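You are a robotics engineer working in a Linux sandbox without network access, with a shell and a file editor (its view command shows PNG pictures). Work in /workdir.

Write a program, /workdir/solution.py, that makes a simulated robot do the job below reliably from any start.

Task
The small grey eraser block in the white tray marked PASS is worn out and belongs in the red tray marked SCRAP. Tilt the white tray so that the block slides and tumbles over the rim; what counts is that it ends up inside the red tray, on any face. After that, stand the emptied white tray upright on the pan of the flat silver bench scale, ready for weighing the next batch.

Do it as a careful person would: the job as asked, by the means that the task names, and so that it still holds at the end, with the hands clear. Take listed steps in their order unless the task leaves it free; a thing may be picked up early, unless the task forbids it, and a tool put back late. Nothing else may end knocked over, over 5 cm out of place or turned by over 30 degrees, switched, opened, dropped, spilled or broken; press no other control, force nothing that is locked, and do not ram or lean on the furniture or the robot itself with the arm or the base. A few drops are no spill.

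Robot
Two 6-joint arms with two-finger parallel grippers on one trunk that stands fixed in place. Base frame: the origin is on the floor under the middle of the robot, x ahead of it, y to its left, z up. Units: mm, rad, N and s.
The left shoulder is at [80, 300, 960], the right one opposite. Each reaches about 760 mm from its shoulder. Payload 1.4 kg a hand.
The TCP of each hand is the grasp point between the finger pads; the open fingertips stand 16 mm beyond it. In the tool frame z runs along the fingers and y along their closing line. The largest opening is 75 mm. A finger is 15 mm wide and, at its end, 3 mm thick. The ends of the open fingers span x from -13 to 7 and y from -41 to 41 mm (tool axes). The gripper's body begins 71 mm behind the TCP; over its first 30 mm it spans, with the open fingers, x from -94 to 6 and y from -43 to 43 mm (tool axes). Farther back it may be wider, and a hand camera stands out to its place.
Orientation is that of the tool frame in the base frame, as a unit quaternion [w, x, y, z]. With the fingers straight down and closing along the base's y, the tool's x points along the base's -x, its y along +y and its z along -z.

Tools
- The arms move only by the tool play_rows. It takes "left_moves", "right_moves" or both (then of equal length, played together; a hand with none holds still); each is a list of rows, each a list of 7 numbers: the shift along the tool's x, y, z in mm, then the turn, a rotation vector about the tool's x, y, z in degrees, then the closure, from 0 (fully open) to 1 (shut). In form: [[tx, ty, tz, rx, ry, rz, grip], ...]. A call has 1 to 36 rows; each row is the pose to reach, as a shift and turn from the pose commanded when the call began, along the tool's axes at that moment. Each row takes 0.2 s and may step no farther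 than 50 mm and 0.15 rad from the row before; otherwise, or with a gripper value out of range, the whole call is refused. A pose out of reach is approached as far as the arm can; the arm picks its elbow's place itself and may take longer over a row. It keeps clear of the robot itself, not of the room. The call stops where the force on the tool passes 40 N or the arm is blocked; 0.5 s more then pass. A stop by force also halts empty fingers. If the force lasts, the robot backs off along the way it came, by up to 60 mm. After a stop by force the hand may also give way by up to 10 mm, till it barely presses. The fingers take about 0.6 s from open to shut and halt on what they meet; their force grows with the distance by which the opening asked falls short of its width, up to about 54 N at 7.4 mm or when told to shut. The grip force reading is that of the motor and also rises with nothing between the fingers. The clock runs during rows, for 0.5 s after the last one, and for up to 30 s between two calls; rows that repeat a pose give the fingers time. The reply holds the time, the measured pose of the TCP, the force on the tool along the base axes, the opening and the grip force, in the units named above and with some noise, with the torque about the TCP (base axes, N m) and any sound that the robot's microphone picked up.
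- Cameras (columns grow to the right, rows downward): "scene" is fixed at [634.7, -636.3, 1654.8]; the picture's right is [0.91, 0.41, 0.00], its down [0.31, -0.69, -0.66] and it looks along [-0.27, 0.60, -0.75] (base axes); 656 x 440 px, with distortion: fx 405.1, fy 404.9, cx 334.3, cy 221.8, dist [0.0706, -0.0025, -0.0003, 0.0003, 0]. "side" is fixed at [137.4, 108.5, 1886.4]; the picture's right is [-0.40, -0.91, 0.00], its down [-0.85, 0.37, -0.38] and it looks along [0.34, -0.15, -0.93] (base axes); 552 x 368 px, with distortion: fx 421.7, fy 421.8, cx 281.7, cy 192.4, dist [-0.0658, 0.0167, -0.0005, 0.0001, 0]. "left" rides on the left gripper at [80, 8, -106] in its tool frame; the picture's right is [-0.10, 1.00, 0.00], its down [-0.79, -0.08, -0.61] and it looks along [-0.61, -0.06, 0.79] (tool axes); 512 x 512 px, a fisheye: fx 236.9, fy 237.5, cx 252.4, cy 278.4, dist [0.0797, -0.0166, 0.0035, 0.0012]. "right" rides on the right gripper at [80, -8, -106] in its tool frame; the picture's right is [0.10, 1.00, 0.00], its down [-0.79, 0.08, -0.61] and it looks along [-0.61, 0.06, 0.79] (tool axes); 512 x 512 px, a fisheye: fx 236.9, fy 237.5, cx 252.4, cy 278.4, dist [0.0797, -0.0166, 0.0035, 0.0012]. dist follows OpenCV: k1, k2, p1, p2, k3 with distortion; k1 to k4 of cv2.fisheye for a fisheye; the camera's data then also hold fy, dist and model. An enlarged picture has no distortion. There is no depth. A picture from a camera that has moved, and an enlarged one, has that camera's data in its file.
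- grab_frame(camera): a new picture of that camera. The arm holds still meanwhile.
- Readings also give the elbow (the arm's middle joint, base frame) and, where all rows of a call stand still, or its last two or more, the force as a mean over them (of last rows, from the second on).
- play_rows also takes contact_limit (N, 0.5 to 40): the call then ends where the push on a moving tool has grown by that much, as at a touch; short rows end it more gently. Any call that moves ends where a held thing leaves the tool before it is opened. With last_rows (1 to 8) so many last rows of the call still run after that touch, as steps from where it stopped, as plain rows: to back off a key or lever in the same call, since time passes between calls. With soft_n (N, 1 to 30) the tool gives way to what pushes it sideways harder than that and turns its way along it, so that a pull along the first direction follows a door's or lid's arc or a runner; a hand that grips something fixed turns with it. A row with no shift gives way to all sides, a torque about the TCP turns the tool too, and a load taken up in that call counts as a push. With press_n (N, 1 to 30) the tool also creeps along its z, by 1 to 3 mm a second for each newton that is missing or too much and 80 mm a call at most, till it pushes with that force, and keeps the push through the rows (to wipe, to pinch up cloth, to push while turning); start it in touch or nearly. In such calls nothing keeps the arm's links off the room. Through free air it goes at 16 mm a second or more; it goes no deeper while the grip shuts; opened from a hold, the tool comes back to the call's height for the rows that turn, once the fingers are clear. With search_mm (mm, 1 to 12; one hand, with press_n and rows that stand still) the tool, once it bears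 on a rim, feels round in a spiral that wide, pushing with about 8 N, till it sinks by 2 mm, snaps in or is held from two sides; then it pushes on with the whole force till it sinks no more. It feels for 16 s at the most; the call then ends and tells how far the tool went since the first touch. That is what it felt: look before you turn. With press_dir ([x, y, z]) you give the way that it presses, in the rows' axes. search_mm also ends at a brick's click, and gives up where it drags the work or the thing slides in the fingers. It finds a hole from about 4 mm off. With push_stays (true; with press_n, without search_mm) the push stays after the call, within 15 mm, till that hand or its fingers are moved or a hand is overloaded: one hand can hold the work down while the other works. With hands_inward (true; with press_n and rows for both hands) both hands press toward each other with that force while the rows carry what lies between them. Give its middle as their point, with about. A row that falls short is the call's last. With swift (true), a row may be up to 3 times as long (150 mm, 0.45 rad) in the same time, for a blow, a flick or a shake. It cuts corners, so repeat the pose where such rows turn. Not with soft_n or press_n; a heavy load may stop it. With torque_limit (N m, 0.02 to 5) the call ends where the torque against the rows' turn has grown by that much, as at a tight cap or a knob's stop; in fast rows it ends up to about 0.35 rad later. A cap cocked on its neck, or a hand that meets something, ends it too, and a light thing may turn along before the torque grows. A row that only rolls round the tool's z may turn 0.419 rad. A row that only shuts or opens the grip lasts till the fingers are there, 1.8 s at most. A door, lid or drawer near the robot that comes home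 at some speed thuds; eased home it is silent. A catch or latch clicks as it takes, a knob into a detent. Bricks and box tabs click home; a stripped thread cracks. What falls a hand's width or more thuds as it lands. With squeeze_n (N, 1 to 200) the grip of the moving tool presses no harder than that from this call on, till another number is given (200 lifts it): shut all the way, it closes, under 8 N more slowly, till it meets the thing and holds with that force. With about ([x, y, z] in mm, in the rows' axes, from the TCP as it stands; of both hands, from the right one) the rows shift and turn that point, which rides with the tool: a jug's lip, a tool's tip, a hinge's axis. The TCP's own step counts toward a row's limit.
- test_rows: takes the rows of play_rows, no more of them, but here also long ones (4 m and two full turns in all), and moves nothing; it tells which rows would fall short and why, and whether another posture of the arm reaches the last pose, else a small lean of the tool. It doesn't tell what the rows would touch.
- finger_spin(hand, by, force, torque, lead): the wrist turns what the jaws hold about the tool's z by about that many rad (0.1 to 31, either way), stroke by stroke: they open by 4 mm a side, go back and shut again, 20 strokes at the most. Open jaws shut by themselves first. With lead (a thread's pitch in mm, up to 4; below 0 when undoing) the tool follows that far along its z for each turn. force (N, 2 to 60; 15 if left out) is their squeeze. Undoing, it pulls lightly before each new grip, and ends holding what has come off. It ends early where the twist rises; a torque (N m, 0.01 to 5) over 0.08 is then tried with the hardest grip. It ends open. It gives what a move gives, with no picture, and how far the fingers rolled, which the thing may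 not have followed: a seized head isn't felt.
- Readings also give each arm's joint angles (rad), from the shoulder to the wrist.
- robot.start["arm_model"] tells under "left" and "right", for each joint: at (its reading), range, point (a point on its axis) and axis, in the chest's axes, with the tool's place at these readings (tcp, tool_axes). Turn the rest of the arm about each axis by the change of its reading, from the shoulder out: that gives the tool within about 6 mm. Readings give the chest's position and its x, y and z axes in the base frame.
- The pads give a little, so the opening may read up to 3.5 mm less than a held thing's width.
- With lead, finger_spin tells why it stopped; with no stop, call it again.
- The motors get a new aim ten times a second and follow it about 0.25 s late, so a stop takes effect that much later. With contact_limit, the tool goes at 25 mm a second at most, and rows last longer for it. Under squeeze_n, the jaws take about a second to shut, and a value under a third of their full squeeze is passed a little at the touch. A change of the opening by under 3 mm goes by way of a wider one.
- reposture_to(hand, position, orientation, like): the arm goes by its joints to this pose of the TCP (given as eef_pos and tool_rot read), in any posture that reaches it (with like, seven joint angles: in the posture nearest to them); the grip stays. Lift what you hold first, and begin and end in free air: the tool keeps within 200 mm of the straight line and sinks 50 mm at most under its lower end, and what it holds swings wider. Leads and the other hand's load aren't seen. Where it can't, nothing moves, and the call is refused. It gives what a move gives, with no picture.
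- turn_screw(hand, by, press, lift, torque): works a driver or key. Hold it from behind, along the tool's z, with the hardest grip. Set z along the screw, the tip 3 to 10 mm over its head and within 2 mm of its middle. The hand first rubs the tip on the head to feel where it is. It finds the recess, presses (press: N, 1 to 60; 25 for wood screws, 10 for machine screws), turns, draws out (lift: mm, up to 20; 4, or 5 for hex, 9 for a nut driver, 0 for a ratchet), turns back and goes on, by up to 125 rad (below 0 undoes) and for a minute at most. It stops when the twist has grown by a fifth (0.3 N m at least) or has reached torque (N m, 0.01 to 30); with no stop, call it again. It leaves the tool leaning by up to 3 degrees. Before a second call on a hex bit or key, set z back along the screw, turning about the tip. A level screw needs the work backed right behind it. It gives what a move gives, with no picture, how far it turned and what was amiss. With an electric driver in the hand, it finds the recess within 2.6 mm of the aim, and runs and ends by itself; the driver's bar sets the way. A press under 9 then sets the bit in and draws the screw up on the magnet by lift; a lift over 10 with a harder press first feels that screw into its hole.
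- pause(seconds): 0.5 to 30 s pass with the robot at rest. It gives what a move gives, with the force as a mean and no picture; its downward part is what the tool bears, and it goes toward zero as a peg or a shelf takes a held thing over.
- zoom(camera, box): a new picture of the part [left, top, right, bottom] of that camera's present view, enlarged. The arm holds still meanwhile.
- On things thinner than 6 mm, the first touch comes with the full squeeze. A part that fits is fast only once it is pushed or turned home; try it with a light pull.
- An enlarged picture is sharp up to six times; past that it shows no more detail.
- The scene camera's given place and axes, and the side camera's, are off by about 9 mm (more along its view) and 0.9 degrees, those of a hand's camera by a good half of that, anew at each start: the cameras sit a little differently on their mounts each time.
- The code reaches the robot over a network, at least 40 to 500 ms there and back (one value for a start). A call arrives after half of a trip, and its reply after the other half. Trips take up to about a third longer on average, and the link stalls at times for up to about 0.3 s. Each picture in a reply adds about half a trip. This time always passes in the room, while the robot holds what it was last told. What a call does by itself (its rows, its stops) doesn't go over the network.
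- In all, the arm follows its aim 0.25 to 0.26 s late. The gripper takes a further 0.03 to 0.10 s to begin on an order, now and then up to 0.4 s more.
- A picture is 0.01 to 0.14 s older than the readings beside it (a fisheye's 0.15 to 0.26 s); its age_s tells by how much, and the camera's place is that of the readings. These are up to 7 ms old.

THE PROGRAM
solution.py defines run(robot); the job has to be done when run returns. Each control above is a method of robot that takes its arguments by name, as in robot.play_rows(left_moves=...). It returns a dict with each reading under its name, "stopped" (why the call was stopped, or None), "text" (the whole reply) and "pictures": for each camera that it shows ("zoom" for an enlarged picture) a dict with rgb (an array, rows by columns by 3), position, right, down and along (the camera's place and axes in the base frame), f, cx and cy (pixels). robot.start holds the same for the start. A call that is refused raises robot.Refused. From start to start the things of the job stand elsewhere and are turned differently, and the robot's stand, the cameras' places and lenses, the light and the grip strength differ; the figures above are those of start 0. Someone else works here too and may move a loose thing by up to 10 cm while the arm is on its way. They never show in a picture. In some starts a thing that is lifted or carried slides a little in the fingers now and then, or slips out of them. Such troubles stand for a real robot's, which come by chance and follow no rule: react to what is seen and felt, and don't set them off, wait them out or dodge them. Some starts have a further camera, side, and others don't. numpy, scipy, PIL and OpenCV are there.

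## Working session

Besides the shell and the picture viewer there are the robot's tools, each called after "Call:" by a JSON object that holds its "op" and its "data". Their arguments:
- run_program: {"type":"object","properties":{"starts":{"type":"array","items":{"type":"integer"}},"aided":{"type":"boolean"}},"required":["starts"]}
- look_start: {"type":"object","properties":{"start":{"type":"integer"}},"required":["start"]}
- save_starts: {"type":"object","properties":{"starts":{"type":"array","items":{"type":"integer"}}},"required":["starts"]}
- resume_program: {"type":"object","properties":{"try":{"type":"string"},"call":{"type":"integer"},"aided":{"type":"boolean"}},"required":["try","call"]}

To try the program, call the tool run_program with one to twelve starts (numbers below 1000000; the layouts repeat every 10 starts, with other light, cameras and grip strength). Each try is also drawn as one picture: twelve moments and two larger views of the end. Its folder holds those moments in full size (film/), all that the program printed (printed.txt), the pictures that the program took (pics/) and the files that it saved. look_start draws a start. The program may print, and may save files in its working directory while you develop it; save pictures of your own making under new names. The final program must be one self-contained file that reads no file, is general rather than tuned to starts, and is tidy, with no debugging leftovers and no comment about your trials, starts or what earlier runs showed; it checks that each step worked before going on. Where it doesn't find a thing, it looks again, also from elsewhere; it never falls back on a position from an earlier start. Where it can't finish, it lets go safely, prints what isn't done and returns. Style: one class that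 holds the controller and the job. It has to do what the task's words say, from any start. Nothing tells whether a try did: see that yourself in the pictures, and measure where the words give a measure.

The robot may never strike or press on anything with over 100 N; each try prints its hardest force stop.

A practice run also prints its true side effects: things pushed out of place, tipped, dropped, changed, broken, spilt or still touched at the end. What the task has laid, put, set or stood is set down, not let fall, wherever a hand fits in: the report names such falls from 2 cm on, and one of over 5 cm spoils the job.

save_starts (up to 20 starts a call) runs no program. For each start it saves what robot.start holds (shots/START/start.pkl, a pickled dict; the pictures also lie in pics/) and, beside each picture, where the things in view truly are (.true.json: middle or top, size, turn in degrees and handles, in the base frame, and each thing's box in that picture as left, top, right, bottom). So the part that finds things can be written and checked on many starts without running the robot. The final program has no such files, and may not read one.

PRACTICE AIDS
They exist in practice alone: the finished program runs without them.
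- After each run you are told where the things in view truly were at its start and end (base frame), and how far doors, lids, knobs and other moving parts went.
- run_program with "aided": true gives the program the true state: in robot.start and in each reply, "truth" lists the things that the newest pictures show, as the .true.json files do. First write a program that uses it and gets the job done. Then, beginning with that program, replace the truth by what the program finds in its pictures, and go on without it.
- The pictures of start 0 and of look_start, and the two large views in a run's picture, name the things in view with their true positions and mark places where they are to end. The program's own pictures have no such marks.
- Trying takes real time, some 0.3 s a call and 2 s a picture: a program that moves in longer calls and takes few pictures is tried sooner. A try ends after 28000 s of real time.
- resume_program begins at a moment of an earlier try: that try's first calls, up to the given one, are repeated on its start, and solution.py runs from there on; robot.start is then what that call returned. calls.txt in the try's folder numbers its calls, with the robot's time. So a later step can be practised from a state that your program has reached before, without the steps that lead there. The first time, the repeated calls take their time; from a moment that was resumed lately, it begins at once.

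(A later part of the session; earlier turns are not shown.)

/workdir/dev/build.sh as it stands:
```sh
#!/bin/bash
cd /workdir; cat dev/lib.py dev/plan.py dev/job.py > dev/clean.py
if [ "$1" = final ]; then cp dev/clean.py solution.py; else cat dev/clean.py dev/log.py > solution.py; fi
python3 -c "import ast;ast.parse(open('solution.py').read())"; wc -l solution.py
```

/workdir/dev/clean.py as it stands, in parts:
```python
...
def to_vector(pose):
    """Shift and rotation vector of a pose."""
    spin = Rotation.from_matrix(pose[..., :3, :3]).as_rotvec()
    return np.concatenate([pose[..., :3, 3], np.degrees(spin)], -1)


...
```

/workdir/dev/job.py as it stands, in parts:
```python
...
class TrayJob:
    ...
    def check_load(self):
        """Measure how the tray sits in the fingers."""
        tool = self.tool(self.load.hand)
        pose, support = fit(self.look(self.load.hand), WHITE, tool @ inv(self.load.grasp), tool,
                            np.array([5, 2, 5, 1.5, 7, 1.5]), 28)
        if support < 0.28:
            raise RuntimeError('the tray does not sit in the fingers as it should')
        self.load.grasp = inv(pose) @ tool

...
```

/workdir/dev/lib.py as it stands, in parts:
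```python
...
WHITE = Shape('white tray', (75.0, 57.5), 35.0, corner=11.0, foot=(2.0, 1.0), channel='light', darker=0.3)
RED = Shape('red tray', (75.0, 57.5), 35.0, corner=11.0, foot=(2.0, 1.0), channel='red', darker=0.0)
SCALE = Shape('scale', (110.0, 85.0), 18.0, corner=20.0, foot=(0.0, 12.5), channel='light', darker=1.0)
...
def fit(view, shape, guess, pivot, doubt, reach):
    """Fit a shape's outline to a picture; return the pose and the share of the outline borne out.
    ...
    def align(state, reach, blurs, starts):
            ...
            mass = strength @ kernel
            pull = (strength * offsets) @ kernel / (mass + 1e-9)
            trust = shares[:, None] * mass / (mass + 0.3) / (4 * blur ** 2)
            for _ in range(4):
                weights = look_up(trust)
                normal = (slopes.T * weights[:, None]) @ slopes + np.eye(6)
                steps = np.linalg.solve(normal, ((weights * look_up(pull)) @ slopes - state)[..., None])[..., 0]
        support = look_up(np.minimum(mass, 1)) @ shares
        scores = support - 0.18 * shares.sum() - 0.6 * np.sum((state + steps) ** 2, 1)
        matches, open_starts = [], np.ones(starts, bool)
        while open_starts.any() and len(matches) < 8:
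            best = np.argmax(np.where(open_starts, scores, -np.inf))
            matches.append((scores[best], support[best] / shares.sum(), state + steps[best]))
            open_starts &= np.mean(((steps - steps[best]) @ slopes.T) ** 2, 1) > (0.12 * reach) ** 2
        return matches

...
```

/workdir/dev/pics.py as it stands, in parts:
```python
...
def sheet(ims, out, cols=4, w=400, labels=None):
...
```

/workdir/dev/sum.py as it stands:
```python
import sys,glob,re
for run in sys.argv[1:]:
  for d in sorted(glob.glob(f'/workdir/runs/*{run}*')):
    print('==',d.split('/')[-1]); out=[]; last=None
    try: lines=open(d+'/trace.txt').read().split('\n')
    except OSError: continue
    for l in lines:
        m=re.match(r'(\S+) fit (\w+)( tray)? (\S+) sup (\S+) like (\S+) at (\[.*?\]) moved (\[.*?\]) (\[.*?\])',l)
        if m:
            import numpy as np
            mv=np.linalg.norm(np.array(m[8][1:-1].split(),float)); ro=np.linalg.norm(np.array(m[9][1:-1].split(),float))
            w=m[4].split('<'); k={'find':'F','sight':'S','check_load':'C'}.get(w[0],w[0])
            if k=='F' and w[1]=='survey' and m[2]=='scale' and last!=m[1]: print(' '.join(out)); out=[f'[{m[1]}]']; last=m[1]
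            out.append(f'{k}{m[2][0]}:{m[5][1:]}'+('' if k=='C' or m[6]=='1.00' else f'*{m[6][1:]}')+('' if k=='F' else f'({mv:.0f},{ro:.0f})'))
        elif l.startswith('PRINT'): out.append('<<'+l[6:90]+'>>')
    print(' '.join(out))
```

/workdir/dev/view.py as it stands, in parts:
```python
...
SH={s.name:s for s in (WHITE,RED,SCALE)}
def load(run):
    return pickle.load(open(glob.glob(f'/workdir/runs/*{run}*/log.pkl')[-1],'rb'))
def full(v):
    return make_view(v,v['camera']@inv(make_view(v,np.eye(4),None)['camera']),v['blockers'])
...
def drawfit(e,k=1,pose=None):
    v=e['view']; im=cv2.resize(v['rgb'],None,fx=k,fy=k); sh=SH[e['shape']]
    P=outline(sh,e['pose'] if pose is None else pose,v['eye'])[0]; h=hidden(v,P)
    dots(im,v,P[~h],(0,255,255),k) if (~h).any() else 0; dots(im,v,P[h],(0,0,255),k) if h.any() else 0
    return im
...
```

```bash
cd /workdir && python3 dev/sum.py 014_ && grep -v "pic " runs/014_start65/trace.txt | grep -v "fit .* find\|block find" | cut -c1-260 | awk '$1>28 || /PRINT/' | head -90
```

```text
== 014_start56

[5.2] Fs:.93 Fr:.86 Fw:.87 Sw:.67(24,3) Sw:.58(1,0) Cw:.50(2,1) Cw:.50(2,1) Sr:.74(15,2) Cw:.52(2,1) Sr:.86(4,1) Cw:.49(1,2)
[68.5] Fs:.92 Fr:.86 Fw:.81 Sw:.55(26,5) Sw:.53(2,1) Cw:.59(1,1) Cw:.50(8,1) Ss:.64*.45(10,2) Fs:.88 Cw:.52(1,1)
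[105.7] Fs:.79 Fr:.86 Fw:.63 <<Done.>>
== 014_start57

[9.9] Fs:.90 Fr:.77 Fw:.86 Sw:.70(19,2) Sw:.59(3,1) Cw:.52(5,1) Cw:.51(6,4) Sr:.67(7,3) Cw:.49(13,4) Sr:.88(4,1) Cw:.44(6,4)
[83.8] Fs:.91 Fr:.77 Fw:.79 Sw:.68(33,3) Sw:.67(35,0) <<Trouble: the white tray was moved.>>
[109.4] Fs:.78 Fr:.77 Fw:.71 Sw:.63(29,1) Sw:.73(1,1) Cw:.66(2,0) Cw:.64(2,2) Ss:.90*.45(15,3) Fs:.85 Cw:.63(1,0)
[155.5] Fs:.77 Fr:.77 Fw:.23 Fw:.21*.13 Fw:.85 Fs:.90 <<Done.>>
== 014_start58

[10.3] Fs:.90 Fr:.86 Fw:.82 Sw:.57(33,2) Sw:.54(1,1) Cw:.51(3,1) Cw:.49(2,2) Sr:.75(1,1) Cw:.51(1,1) Sr:.82(7,1) Cw:.51(2,2)
[84.5] Fs:.90 Fr:.86 Fw:.79 Sw:.64(38,7) Sw:.63(58,0) <<Trouble: the white tray was moved.>>
[111.5] Fs:.90 Fr:.85 Fw:.78 Sw:.61(32,6) Sw:.56(5,0) Cw:.60(0,1) Cw:.57(6,0) Ss:.37*.45(6,2) Fs:.39*.45 Fs:.45*.45 Fs:.52*.45 <<Trouble: the scale is not in view.>>
[169.3] Fs:.90 Fr:.85 Fw:.79 Sw:.60(1,4) Sw:.60(1,0) Cw:.66(6,0) Cw:.58(4,0) Ss:.59*.45(4,2) Fs:.55*.45 Fs:.54*.45 Fs:.45*.45 Cw:.60(1,0)
[219.1] Fs:.76 Fr:.86 Fw:.69 <<Done.>>
== 014_start59

[5.7] Fs:.90 Fr:.87 Fw:.81 Sw:.71(20,3) Sw:.56(3,0) Cw:.60(1,1) Cw:.52(5,5) Sr:.82(16,5) Cw:.52(5,1) Sr:.87(9,1) Cw:.50(10,6)
[78.8] Fs:.90 Fr:.88 Fw:.76 Sw:.65(15,4) Sw:.66(2,1) Cw:.60(5,0) Cw:.61(5,1) Ss:.81*.45(7,3) Fs:.86 Cw:.60(1,0)
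[120.7] Fs:.74 Fr:.88 Fw:.60 <<Done.>>
== 014_start60

[9.8] Fs:.89 Fr:.71 Fw:.82 Sw:.61(26,6) Sw:.50(2,1) Cw:.47(5,13) <<Trouble: the red tray is out of reach.>>
[49.0] Fs:.88 Fr:.71 Fw:.82 Sw:.67(2,5) Sw:.51(1,1) Cw:.48(8,6) Cw:.52(13,11) Sr:.63(16,7) Cw:.51(2,0) Sr:.82(7,1) Cw:.49(8,5)
[121.1] Fs:.89 Fr:.71 Fw:.77 Sw:.65(23,2) Sw:.71(48,1) <<Trouble: the white tray was moved.>>
[143.6] Fs:.88 Fr:.71 Fw:.78 Sw:.62(11,1) Sw:.64(1,0) Cw:.55(4,1) Cw:.58(0,0) Ss:.87(5,1) Fs:.77 Cw:.57(0,0)
[188.5] Fs:.77 Fr:.71 Fw:.19 Fw:.27 Fw:.63 <<Done.>>
== 014_start62

[9.3] Fs:.88 Fr:.74 Fw:.84 Sw:.62(24,3) Sw:.57(1,1) Cw:.55(6,2) Cw:.51(1,1) Sr:.62(9,1) Cw:.52(1,0) Sr:.88(7,1) Cw:.48(4,5)
[74.5] Fs:.87 Fr:.74 Fw:.82 Sw:.74(13,6) Sw:.69(2,1) Cw:.63(6,1) Cw:.57(0,0) Ss:.84*.45(11,4) Fs:.88 Cw:.57(0,0)
[114.9] Fs:.76 Fr:.74 Fw:.34*.57 Fw:.19 Fw:.59 <<Done.>>
== 014_start63

[9.2] Fs:.90 Fr:.74 Fw:.82 Sw:.51(42,9) Sw:.52(2,0) Cw:.51(3,1) Cw:.49(5,3) Sr:.67(8,4) Cw:.53(2,1) Sr:.75(24,3) Cw:.53(0,0) Sr:.84(2,1) Cw:.48(2,2)
[75.2] Fs:.90 Fr:.74 Fw:.79 Sw:.54(27,3) Sw:.66(2,1) Cw:.51(3,1) Cw:.51(2,1) Ss:.88*.45(16,2) Fs:.87*.45 Cw:.46(1,0)
[114.4] Fs:.76 Fr:.74 Fw:.77 <<Done.>>
== 014_start64

[9.8] Fs:.91 Fr:.84 Fw:.84 Sw:.57(22,2) Sw:.62(1,1) Cw:.62(4,1) Cw:.57(3,0)
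[51.9] Fs:.91 Fr:.83 Fw:.83 Sw:.60(21,3) Sw:.57(2,1) Cw:.49(2,0) Cw:.52(2,3) Sr:.71(8,1) Cw:.49(1,1) Sr:.90(6,1) Cw:.51(3,3)
[123.7] Fs:.91 Fr:.83 Fw:.77 Sw:.62(17,3) Sw:.61(0,0) Cw:.62(5,0) Cw:.55(6,4) Ss:.81(12,1) Fs:.65*.45 Fs:.81*.45 Cw:.50(2,0)
[170.0] Fs:.78 Fr:.83 Fw:.66 <<Done.>>
== 014_start65

[9.6] Fs:.91 Fr:.80 Fw:.80 Sw:.52(20,1) Sw:.49*.90(1,0) Cw:.51(5,1) <<Trouble: stopped in row 8 (right hand): the held thing left the tool; the commanded >>
[43.6] Fs:.91 Fr:.70 Fw:.81 Sw:.64(1,0) Sw:.51*.99(1,0) Cw:.49(5,1) Cw:.52(4,5) Sr:.72(6,1) Cw:.51(1,0) Sr:.80(3,1) Cw:.50(7,4)
[114.7] Fs:.91 Fr:.72 Fw:.71 Sw:.63(9,2) Sw:.60(2,1) Cw:.67(3,0) Cw:.56(17,2) Ss:.71*.45(13,2) Fs:.86 Cw:.54(0,0)
[158.7] Fs:.78 Fr:.71 Fw:.21 Fw:.20 Fw:.20 Fw:.80 Fs:.51*.00 Fs:.58*.00 Fs:.50*.02 Fs:.58*.07 <<Done.>>
30.4 play_rows move<settle<pick<pour<take_step right n=4 at [448.6, -140.6, 931.9] F [-0.5, 0.2, 1.1] gap 38.1 0.2 
31.9 play_rows move<set_fingers<pick<pour<take_step right n=3 at [448.6, -140.6, 931.4] F [-0.8, 0.1, 1.1] gap 2.2 57.1 
33.4 play_rows move<settle<pick<pour<take_step right n=4 at [443.1, -142.3, 951.9] F [-4.9, 0.2, -2.9] gap 2.2 56.6 
33.4 fit white tray check_load<pick<pour<take_step sup 0.51 like 0.47 at [ 502.5 -104.5  919.1] moved [ 3.7 -3.4  0.8] [-0.5 -0.  -0.9]
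36.1 play_rows move<follow<pour<take_step right n=25 at [445.4, -161.8, 977.8] F [0.7, 0.9, 1.3] gap 0.0 43.9 ['stopped in row 8 (right hand): the held thing left the tool; the commanded pose is now the measured one']
PRINT Trouble: stopped in row 8 (right hand): the held thing left the tool; the commanded pose is now the measured one.
37.6 play_rows move<set_fingers<recover right n=3 at [445.3, -161.6, 977.8] F [1.2, 0.3, 0.3] gap 38.1 0.1 
38.7 play_rows move<settle<park<recover right n=2 at [443.7, -162.0, 993.4] F [-4.6, -1.0, -1.9] gap 38.1 0.0 
43.6 play_rows move<park<recover right n=21 at [269.8, -354.4, 1093.2] F [1.3, 1.0, 2.3] gap 38.1 0.0 
55.8 play_rows move<move_tool<pick<pour<take_step right n=22 at [445.7, -149.4, 1002.3] F [-3.3, -0.5, -1.6] gap 38.1 0.0 
55.8 fit white tray sight<sight<pick<pour<take_step sup 0.64 like 1.00 at [ 502.4 -100.6  900.4] moved [0.9 0.  0.6] [ 0.1  0.3 -0.2] narrow 0.64
55.8 block pick<pour<take_step [ 23.2 -14.9]
59.7 play_rows move<settle<pick<pour<take_step right n=4 at [449.0, -145.5, 973.1] F [3.8, -0.1, 2.2] gap 38.1 0.1 
60.6 play_rows move<settle<pick<pour<take_step right n=1 at [449.5, -145.2, 970.7] F [-0.7, -1.0, 0.3] gap 38.1 0.1 
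60.6 fit white tray sight<sight<pick<pour<take_step sup 0.51 like 0.99 at [502.3 -99.9 900.2] moved [-0.4  0.9 -0. ] [ 0.1 -0.  -0.1] narrow 0.51
64.3 play_rows move<settle<pick<pour<take_step right n=4 at [449.2, -144.6, 933.7] F [0.2, -1.5, 2.0] gap 38.1 0.0 
65.8 play_rows move<set_fingers<pick<pour<take_step right n=3 at [449.3, -144.8, 932.6] F [0.7, -0.9, 1.6] gap 2.2 56.7 
67.2 play_rows move<settle<pick<pour<take_step right n=3 at [443.6, -147.2, 948.9] F [1.9, 0.1, -1.8] gap 2.2 57.1 
67.2 fit white tray check_load<pick<pour<take_step sup 0.49 like 0.18 at [ 500.3 -105.5  914.8] moved [ 3.4 -3.   0.1] [-0.3  0.3 -0.4]
73.8 play_rows move<follow<pour<take_step right n=27 at [470.1, -173.5, 1076.5] F [3.7, 1.6, 0.3] gap 2.2 56.8 
73.8 fit white tray check_load<pour<take_step sup 0.52 like 0.00 at [ 523.8 -134.6 1031.5] moved [ 2.2 -3.  -1.1] [-3.6 -2.7 -0.6]
73.8 fit red tray sight<sight<sight_goal<pour<take_step sup 0.72 like 1.00 at [ 488.5 -437.2  900.5] moved [-6.1  0.9  2. ] [-0.2  0.5  0.1] narrow 0.72
79.1 play_rows move<follow<pour<take_step right n=19 at [420.5, -485.7, 1085.9] F [-0.3, 0.0, -0.4] gap 2.2 57.9 
79.1 fit white tray check_load<pour<take_step sup 0.51 like 0.00 at [ 483.6 -506.9 1039.9] moved [ 0.8  0.5 -0.1] [-0.1  0.4  0. ]
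79.1 fit red tray sight<sight<sight_goal<pour<take_step sup 0.80 like 1.00 at [ 486.9 -440.1  900.3] moved [-1.8 -2.9 -0.1] [-0.3  0.1 -0.6] narrow 0.80
80.8 play_rows move<settle<pour<take_step right n=3 at [423.2, -473.9, 1080.9] F [2.1, 0.1, -1.0] gap 2.2 57.0 
81.7 play_rows move<settle<pour<take_step right n=1 at [420.5, -470.5, 1084.3] F [8.3, 2.4, 1.0] gap 2.2 56.8 
87.0 play_rows move<pour<take_step right n=23 at [415.8, -437.3, 1101.3] F [0.4, 0.5, -1.7] gap 2.2 56.9 
89.0 play_rows move<move_tool<pour<take_step right n=6 at [420.6, -469.9, 1094.8] F [5.5, 2.5, -0.7] gap 2.2 57.3 
96.9 play_rows move<go_back<pour<take_step right n=36 at [430.1, -178.2, 1008.4] F [5.2, 2.7, 1.8] gap 2.2 57.0 
99.6 play_rows move<go_back<pour<take_step right n=10 at [442.2, -146.0, 953.8] F [-9.0, -0.2, -4.0] gap 2.2 57.3 
100.7 play_rows move<move_tool<put<pour<take_step right n=2 at [440.8, -145.7, 946.3] F [1.6, 1.2, -1.5] gap 2.2 56.5 
100.7 fit white tray check_load<put<pour<take_step sup 0.50 like 0.19 at [497.2 -95.8 912.7] moved [-1.6  6.7  0.7] [4.2 0.5 0.3]
102.1 play_rows move<settle<lower<put<pour<take_step right n=1 at [445.5, -148.4, 950.1] F [7.1, -1.2, 1.0] gap 2.2 56.9 
103.0 play_rows move<settle<lower<put<pour<take_step right n=1 at [444.1, -147.9, 948.8] F [-1.8, -1.4, -0.7] gap 2.2 57.4 
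103.9 play_rows move<settle<lower<put<pour<take_step right n=1 at [443.5, -148.4, 947.5] F [-6.8, -2.2, -2.6] gap 2.2 57.0 
105.2 play_rows move<settle<lower<put<pour<take_step right n=3 at [446.1, -146.5, 936.6] F [3.2, -1.1, 3.8] gap 2.2 56.8 
106.1 play_rows move<settle<lower<put<pour<take_step right n=1 at [446.5, -145.9, 935.8] F [3.9, -0.3, 4.9] gap 2.2 57.0 
108.1 play_rows move<set_fingers<lower<put<pour<take_step right n=3 at [446.7, -146.4, 936.2] F [0.3, 0.9, -0.9] gap 37.4 0.1 
109.6 play_rows move<settle<park<lower<put<pour<take_step right n=4 at [446.2, -147.9, 982.9] F [-2.2, 1.1, -2.4] gap 37.4 0.0 
114.7 play_rows move<park<lower<put<pour<take_step right n=22 at [268.8, -354.1, 1094.3] F [1.2, 2.9, 4.8] gap 37.4 0.1 
127.0 play_rows move<move_tool<pick<weigh<take_step left n=22 at [482.7, -21.2, 997.3] F [-7.0, 8.2, -4.6] gap 38.1 0.0 
127.0 fit white tray sight<sight<pick<weigh<take_step sup 0.63 like 1.00 at [494.  -96.7 899.9] moved [ 0.4 -7.4  4.7] [-0.8 -1.3  0.3] narrow 0.63
127.0 block pick<weigh<take_step [-16.2 -20.3]
130.7 play_rows move<settle<pick<weigh<take_step left n=4 at [486.7, -26.4, 958.3] F [2.3, -2.2, 0.5] gap 38.1 0.1 
131.6 play_rows move<settle<pick<weigh<take_step left n=1 at [484.7, -25.4, 964.0] F [3.2, -2.3, 0.6] gap 38.1 0.1 
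132.6 play_rows move<settle<pick<weigh<take_step left n=1 at [486.2, -25.9, 968.2] F [-7.2, 7.0, -3.7] gap 38.1 0.0 
132.6 fit white tray sight<sight<pick<weigh<take_step sup 0.60 like 1.00 at [491.7 -97.  901. ] moved [-0.8 -1.   2.1] [-0.3 -0.4 -0.4] narrow 0.60
136.4 play_rows move<settle<pick<weigh<take_step left n=4 at [485.4, -26.7, 933.3] F [4.4, -5.3, 1.8] gap 38.1 0.0 
138.2 play_rows move<set_fingers<pick<weigh<take_step left n=3 at [485.4, -26.6, 933.1] F [1.3, -1.9, 0.8] gap 2.2 56.9 
139.5 play_rows move<settle<pick<weigh<take_step left n=3 at [482.9, -23.3, 953.7] F [6.2, -4.8, -0.1] gap 2.2 57.9 
139.5 fit white tray check_load<pick<weigh<take_step sup 0.67 like 1.00 at [488.  -93.5 919.8] moved [-1.3 -0.3 -2.7] [0.3 0.1 0. ]
143.3 play_rows move<follow<carry<weigh<take_step left n=13 at [493.6, 193.0, 967.8] F [6.0, -2.1, 0.4] gap 1.9 56.9 
143.3 fit white tray check_load<weigh<take_step sup 0.56 like 1.00 at [493.8 121.1 916.8] moved [ -0.1   1.  -16.8] [ 0.4 -1.6  0.4]
143.3 fit scale sight<sight<sight_goal<weigh<take_step sup 0.71 like 0.45 at [481.5 132.1 898.2] moved [-3.  11.7 -3.3] [ 1.9  0.8 -0.2] narrow 0.71
148.1 play_rows move<move_tool<put<weigh<take_step left n=2 at [491.2, 204.0, 984.7] F [-6.2, 0.7, -4.3] gap 1.9 56.8 
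148.1 fit white tray check_load<put<weigh<take_step sup 0.54 like 1.00 at [491.1 130.  933.7] moved [ 0.3 -0.  -0.2] [ 0.1 -0.1 -0. ]
149.5 play_rows move<settle<lower<put<weigh<take_step left n=1 at [498.7, 204.1, 984.9] F [1.9, -1.3, 1.8] gap 1.9 57.2 
150.4 play_rows move<settle<lower<put<weigh<take_step left n=1 at [498.0, 206.8, 978.6] F [0.6, -0.8, 0.9] gap 1.9 57.5 
151.7 play_rows move<settle<lower<put<weigh<take_step left n=3 at [500.1, 206.0, 967.6] F [0.1, 0.3, 2.2] gap 1.9 57.2 
152.6 play_rows move<settle<lower<put<weigh<take_step left n=1 at [501.0, 205.3, 965.4] F [-2.7, 0.5, 0.0] gap 1.9 56.7 
154.1 play_rows move<set_fingers<lower<put<weigh<take_step left n=3 at [500.9, 205.2, 965.2] F [0.5, 1.3, 1.9] gap 37.7 0.1 
155.2 play_rows move<settle<park<lower<put<weigh<take_step left n=2 at [499.6, 205.8, 983.5] F [-2.8, 0.5, -2.5] gap 37.7 0.0 
158.7 play_rows move<park<lower<put<weigh<take_step left n=13 at [269.9, 355.3, 1095.8] F [-1.8, 1.5, -3.5] gap 37.7 0.0 
PRINT Done.
offsets [array([-0. ,  0.3, -0.2,  0.9, -1.2,  0.7]), array([-0. ,  0.6,  0.4, -1. , -0.4,  0.1])] errors {'scene': [array([12.9, 12.9]), array([14.4, 12.9]), array([ 8.4, 15.2]), array([ 2.6, 10.9]), array([ 1.6, 19.7])], 'side': [], 'left': [], 'right': []} 
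```

View /workdir/runs/014_start65/film.png

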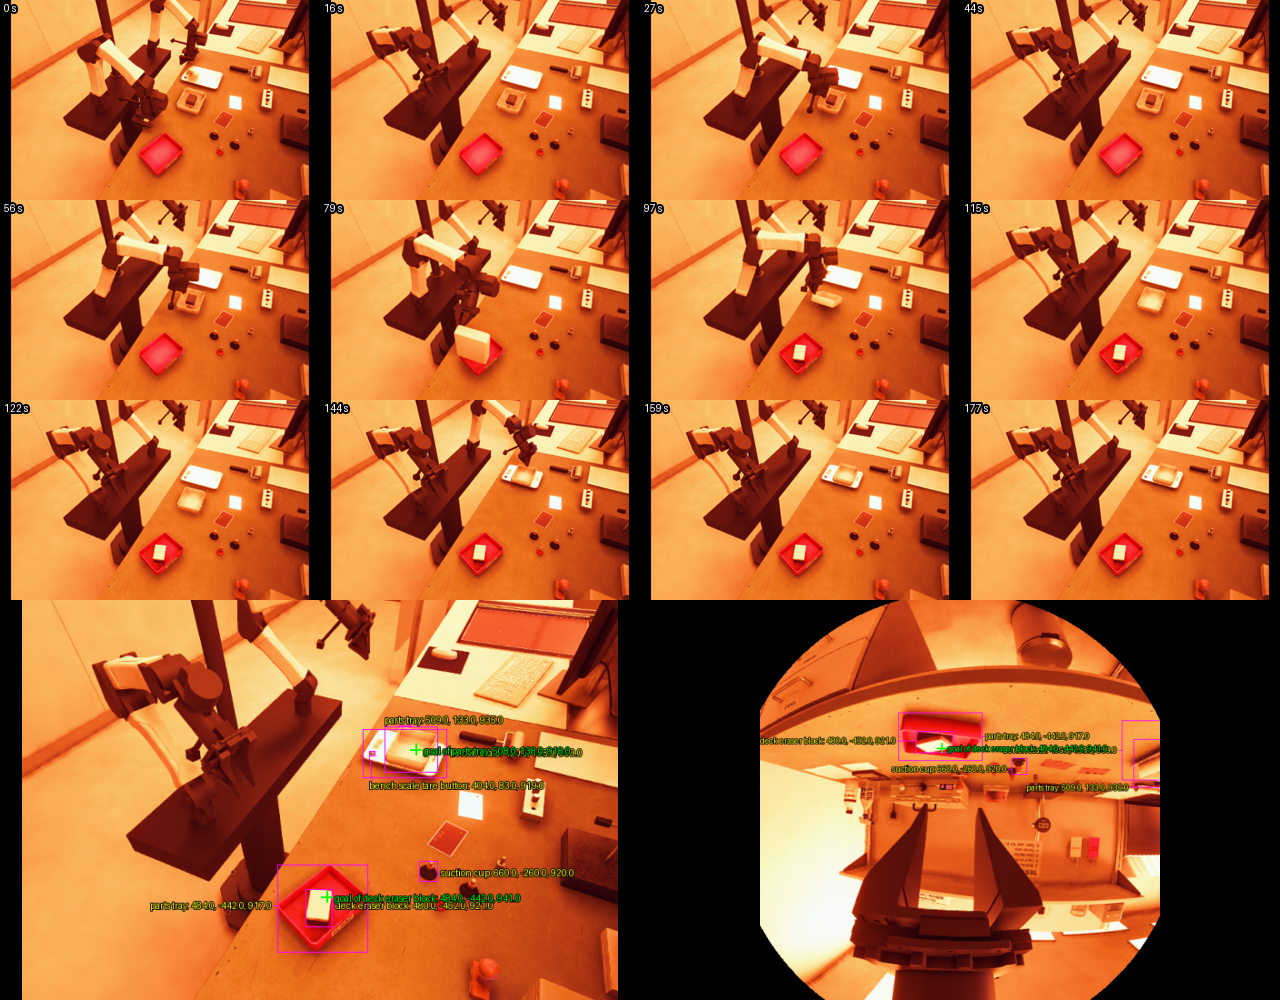

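```bash
cd /workdir && cat > /tmp/s2.py <<'EOF'
exec(open('/workdir/dev/view.py').read().split("if __name__")[0])
ims=[];lab=[]
for run,n in (('014_start60',4),('014_start57',3),('014_start59',2)):
    L=load(run)['log']
    for e in [e for e in L if e['kind']=='fit' and e['where'].startswith('check')][:n]:
        ims.append(cv2.resize(drawfit(e)[130:400,:400],None,fx=1.5,fy=1.5)); lab.append(f"{run[4:]} {e['t']} {to_vector(inv(e['guess'])@e['pose']).round()}")
sheet(ims,'/tmp/a.png',cols=3,w=600,labels=lab)
EOF
python3 /tmp/s2.py; sed -n 12,22p dev/view.py
```

```text
        if abs(u)<4000: cv2.circle(im,(int(round((u+.5)*k-.5)),int(round((w+.5)*k-.5))),1,col,-1)
def drawfit(e,k=1,pose=None):
    v=e['view']; im=cv2.resize(v['rgb'],None,fx=k,fy=k); sh=SH[e['shape']]
    P=outline(sh,e['pose'] if pose is None else pose,v['eye'])[0]; h=hidden(v,P)
    dots(im,v,P[~h],(0,255,255),k) if (~h).any() else 0; dots(im,v,P[h],(0,0,255),k) if h.any() else 0
    return im
if __name__=='__main__':
    L=load(sys.argv[1])['log']; pat=sys.argv[2]; lo,hi=(float(x) for x in sys.argv[3:5]) if len(sys.argv)>4 else (0,1e9)
    import re
    E=[e for e in L if e['kind']=='fit' and re.search(pat,e['shape']+' '+e['where']) and lo<=(e['t'] or 0)<=hi][:20]
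    sheet([drawfit(e) for e in E],'/tmp/a.png',cols=min(4,len(E)) if len(E)<13 else 5,w=480 if len(E)<13 else 390,labels=[f"{e['t']} {e['where'][:28]} {e['support']:.2f} {e['like']:.2f}" for e in E])
```

View /tmp/a.png

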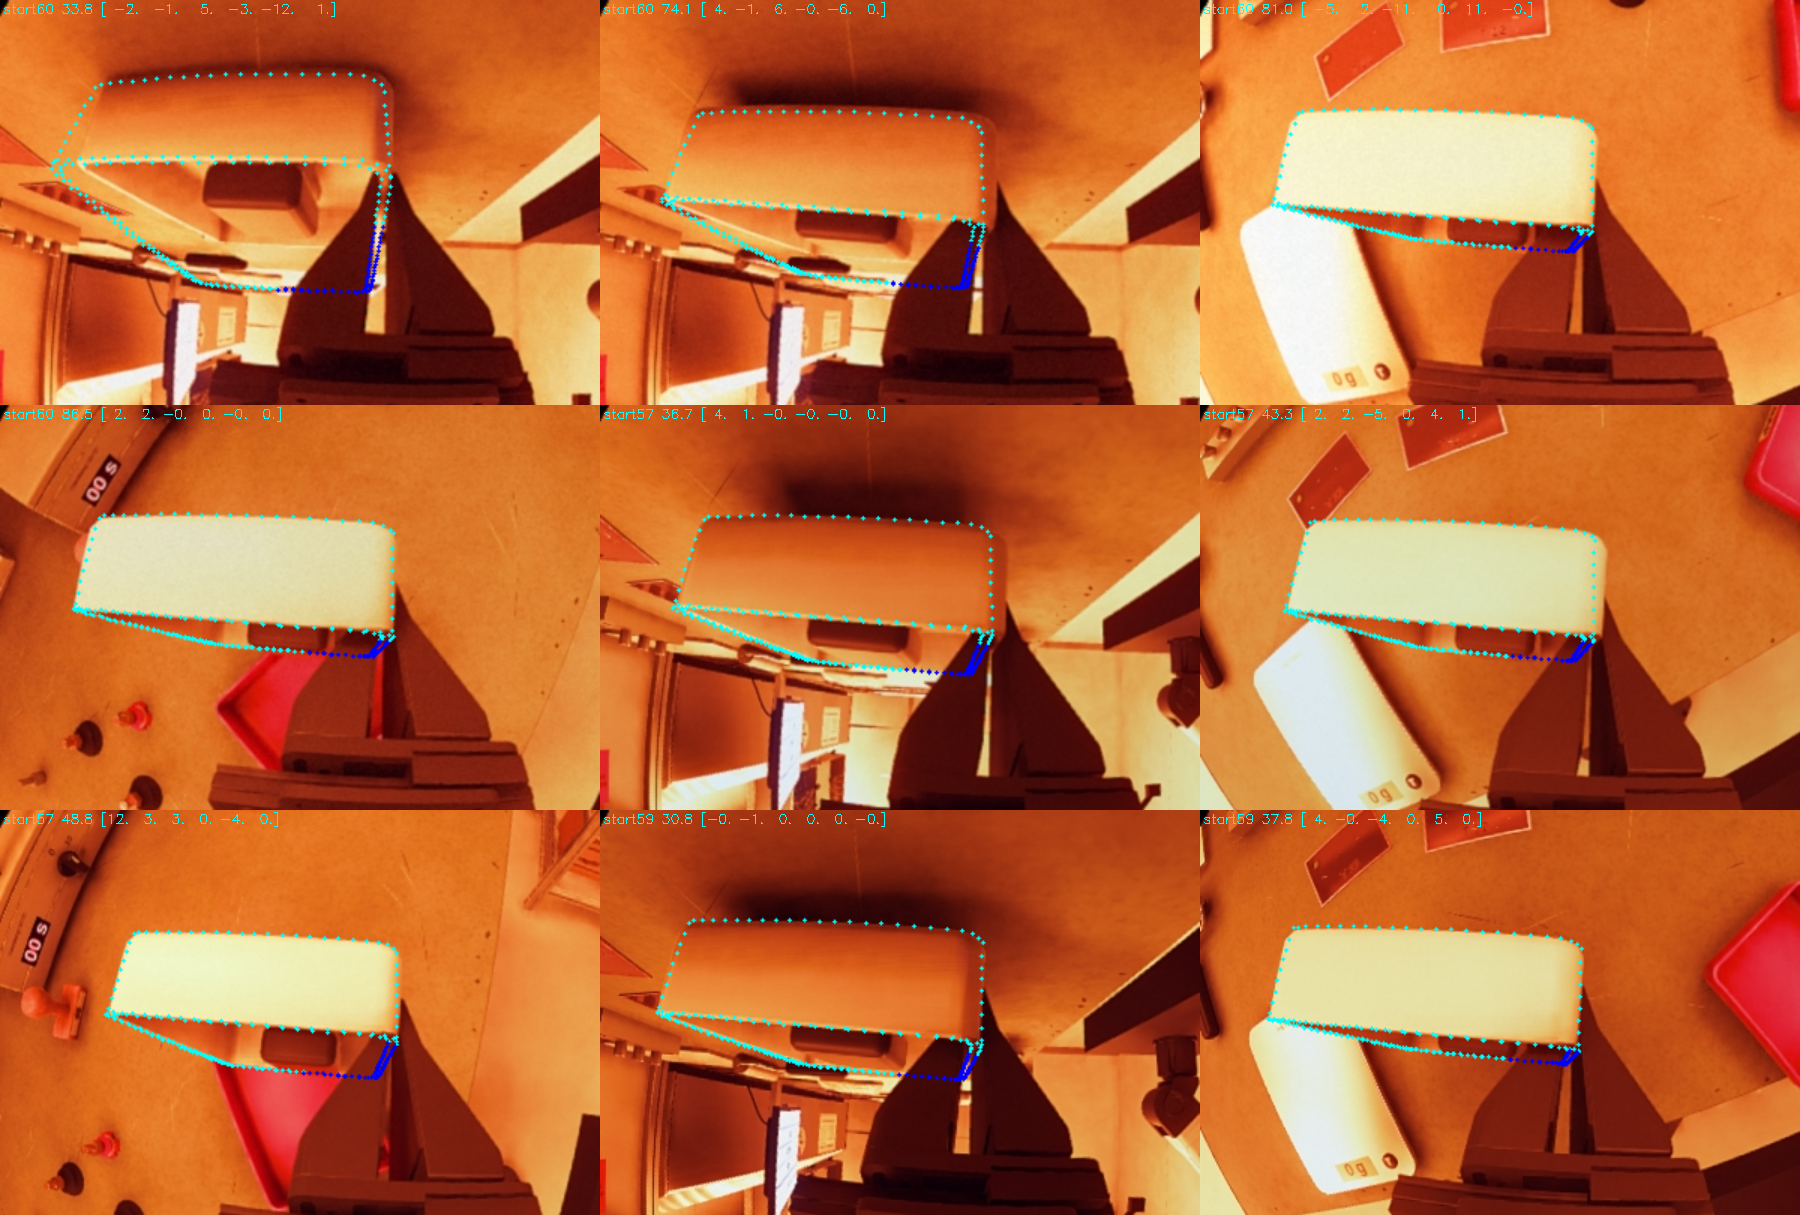

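```bash
cd /workdir && cat > /tmp/v10.py <<'EOF'
src=open('/workdir/dev/view.py').read().split("if __name__")[0]
exec(src)
exec(open('/workdir/dev/lib.py').read().replace('0.18 * shares','CH * shares')); SH={s.name:s for s in (WHITE,RED,SCALE)}
import glob
VAR=[(0.18,(5,2,5,1.5,7,1.5)),(0.18,(6,2,6,1.5,4,1.5)),(0.18,(6,2,6,1.2,2.8,1.2)),(0.28,(6,2,6,1.5,4,1.5)),(0.25,(6,2,6,1.2,2.8,1.2))]
res=[]
for d in sorted(glob.glob('/workdir/runs/01[1234]*'))[int(sys.argv[1])::2]:
    run=d.split('/')[-1]
    try: L=load(run)['log']
    except Exception: continue
    E=[e for e in L if e['kind']=='fit' and e['where'].startswith('check')]
    prev=None
    for e in E:
        v=full(e['view']); first='<pick' in e['where']; out=[]; cur=[]
        if first: nominal=inv(e['pivot'])@e['guess']; prev=[nominal]*len(VAR)
        for (CH,doubt),g in zip(VAR,prev):
            p,s=fit(v,WHITE,e['pivot']@g,e['pivot'],np.array(doubt),28); cur.append(inv(e['pivot'])@p); out.append(to_vector(inv(nominal)@cur[-1]))
        prev=cur; res.append((run,e['t'],e['where'][11:16],np.array(out),cur))
pickle.dump(res,open(f'/tmp/r{sys.argv[1]}.pkl','wb'))
EOF
export OMP_NUM_THREADS=1; (timeout 570 python3 /tmp/v10.py 0 &  timeout 570 python3 /tmp/v10.py 1; wait); cat > /tmp/s3.py <<'EOF'
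import pickle,numpy as np
R=sum((pickle.load(open(f'/tmp/r{i}.pkl','rb')) for i in (0,1)),[])
print(len(R)); A=np.array([r[3][:,4] for r in R]); print('pct',np.percentile(A,(1,5,50,95,99),axis=0).round(1))
for r in sorted(R,key=lambda r:r[:2]):
    a=r[3][:,4]
    if np.ptp(a)>2.5 or a.min()<-3: print(r[0],r[1],r[2],'rot',a.round().astype(int),'z',r[3][:,2].round().astype(int))
EOF
python3 /tmp/s3.py
```

```text
204
pct [[-5.1 -5.1 -4.3 -5.1 -4.3]
 [-1.5 -1.8 -1.4 -2.2 -1.4]
 [ 0.   0.1  0.1  0.1  0.1]
 [ 3.8  4.3  4.3  4.3  4.3]
 [ 5.6  6.3  6.3  6.3  6.3]]
011_start42 122.0 put<p rot [-4 -4  0 -4  0] z [ 3  3 -2  3 -2]
013_start47 66.5 put<p rot [-3 -3 -3 -3 -3] z [-2 -2 -2 -2 -2]
013_start55 63.3 put<p rot [-5 -5 -5 -5 -5] z [2 2 2 2 2]
014_start57 69.5 put<p rot [-4 -4 -4 -4 -4] z [1 2 2 2 2]
014_start58 45.0 pour< rot [ 1  1  1 -2  1] z [0 0 0 5 0]
014_start59 64.6 put<p rot [0 7 7 7 7] z [ -9 -18 -18 -18 -18]
014_start60 33.8 pick< rot [-12 -12  -1 -12  -1] z [  5   5 -13   5 -13]
014_start60 74.1 pick< rot [-6 -6 -6 -6 -6] z [6 6 6 6 6]
014_start62 62.1 put<p rot [-4 -4 -4 -4 -4] z [8 8 8 8 8]
```

```bash
cd /workdir && sed -i 's/np.array(\[5, 2, 5, 1.5, 7, 1.5\]), 28)/np.array([6, 2, 6, 1.2, 2.8, 1.2]), 28)/' dev/job.py && dev/build.sh && cat > /tmp/s4.py <<'EOF'
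exec(open('/workdir/dev/view.py').read().split("if __name__")[0])
ims=[];lab=[]
for run in ('014_start58','014_start64','014_start63'):
    L=load(run)['log']
    for e in [e for e in L if e['kind']=='fit' and e['shape']=='scale' and 'sight_goal' in e['where']]:
        ims.append(drawfit(e)[:380]); lab.append(f"{run[4:]} {e['t']} {e['support']:.2f} {e['pose'][:3,3].round()}")
sheet(ims[:15],'/tmp/a.png',cols=5,w=390,labels=lab)
EOF
python3 /tmp/s4.py
```

```text
1053 solution.py
```

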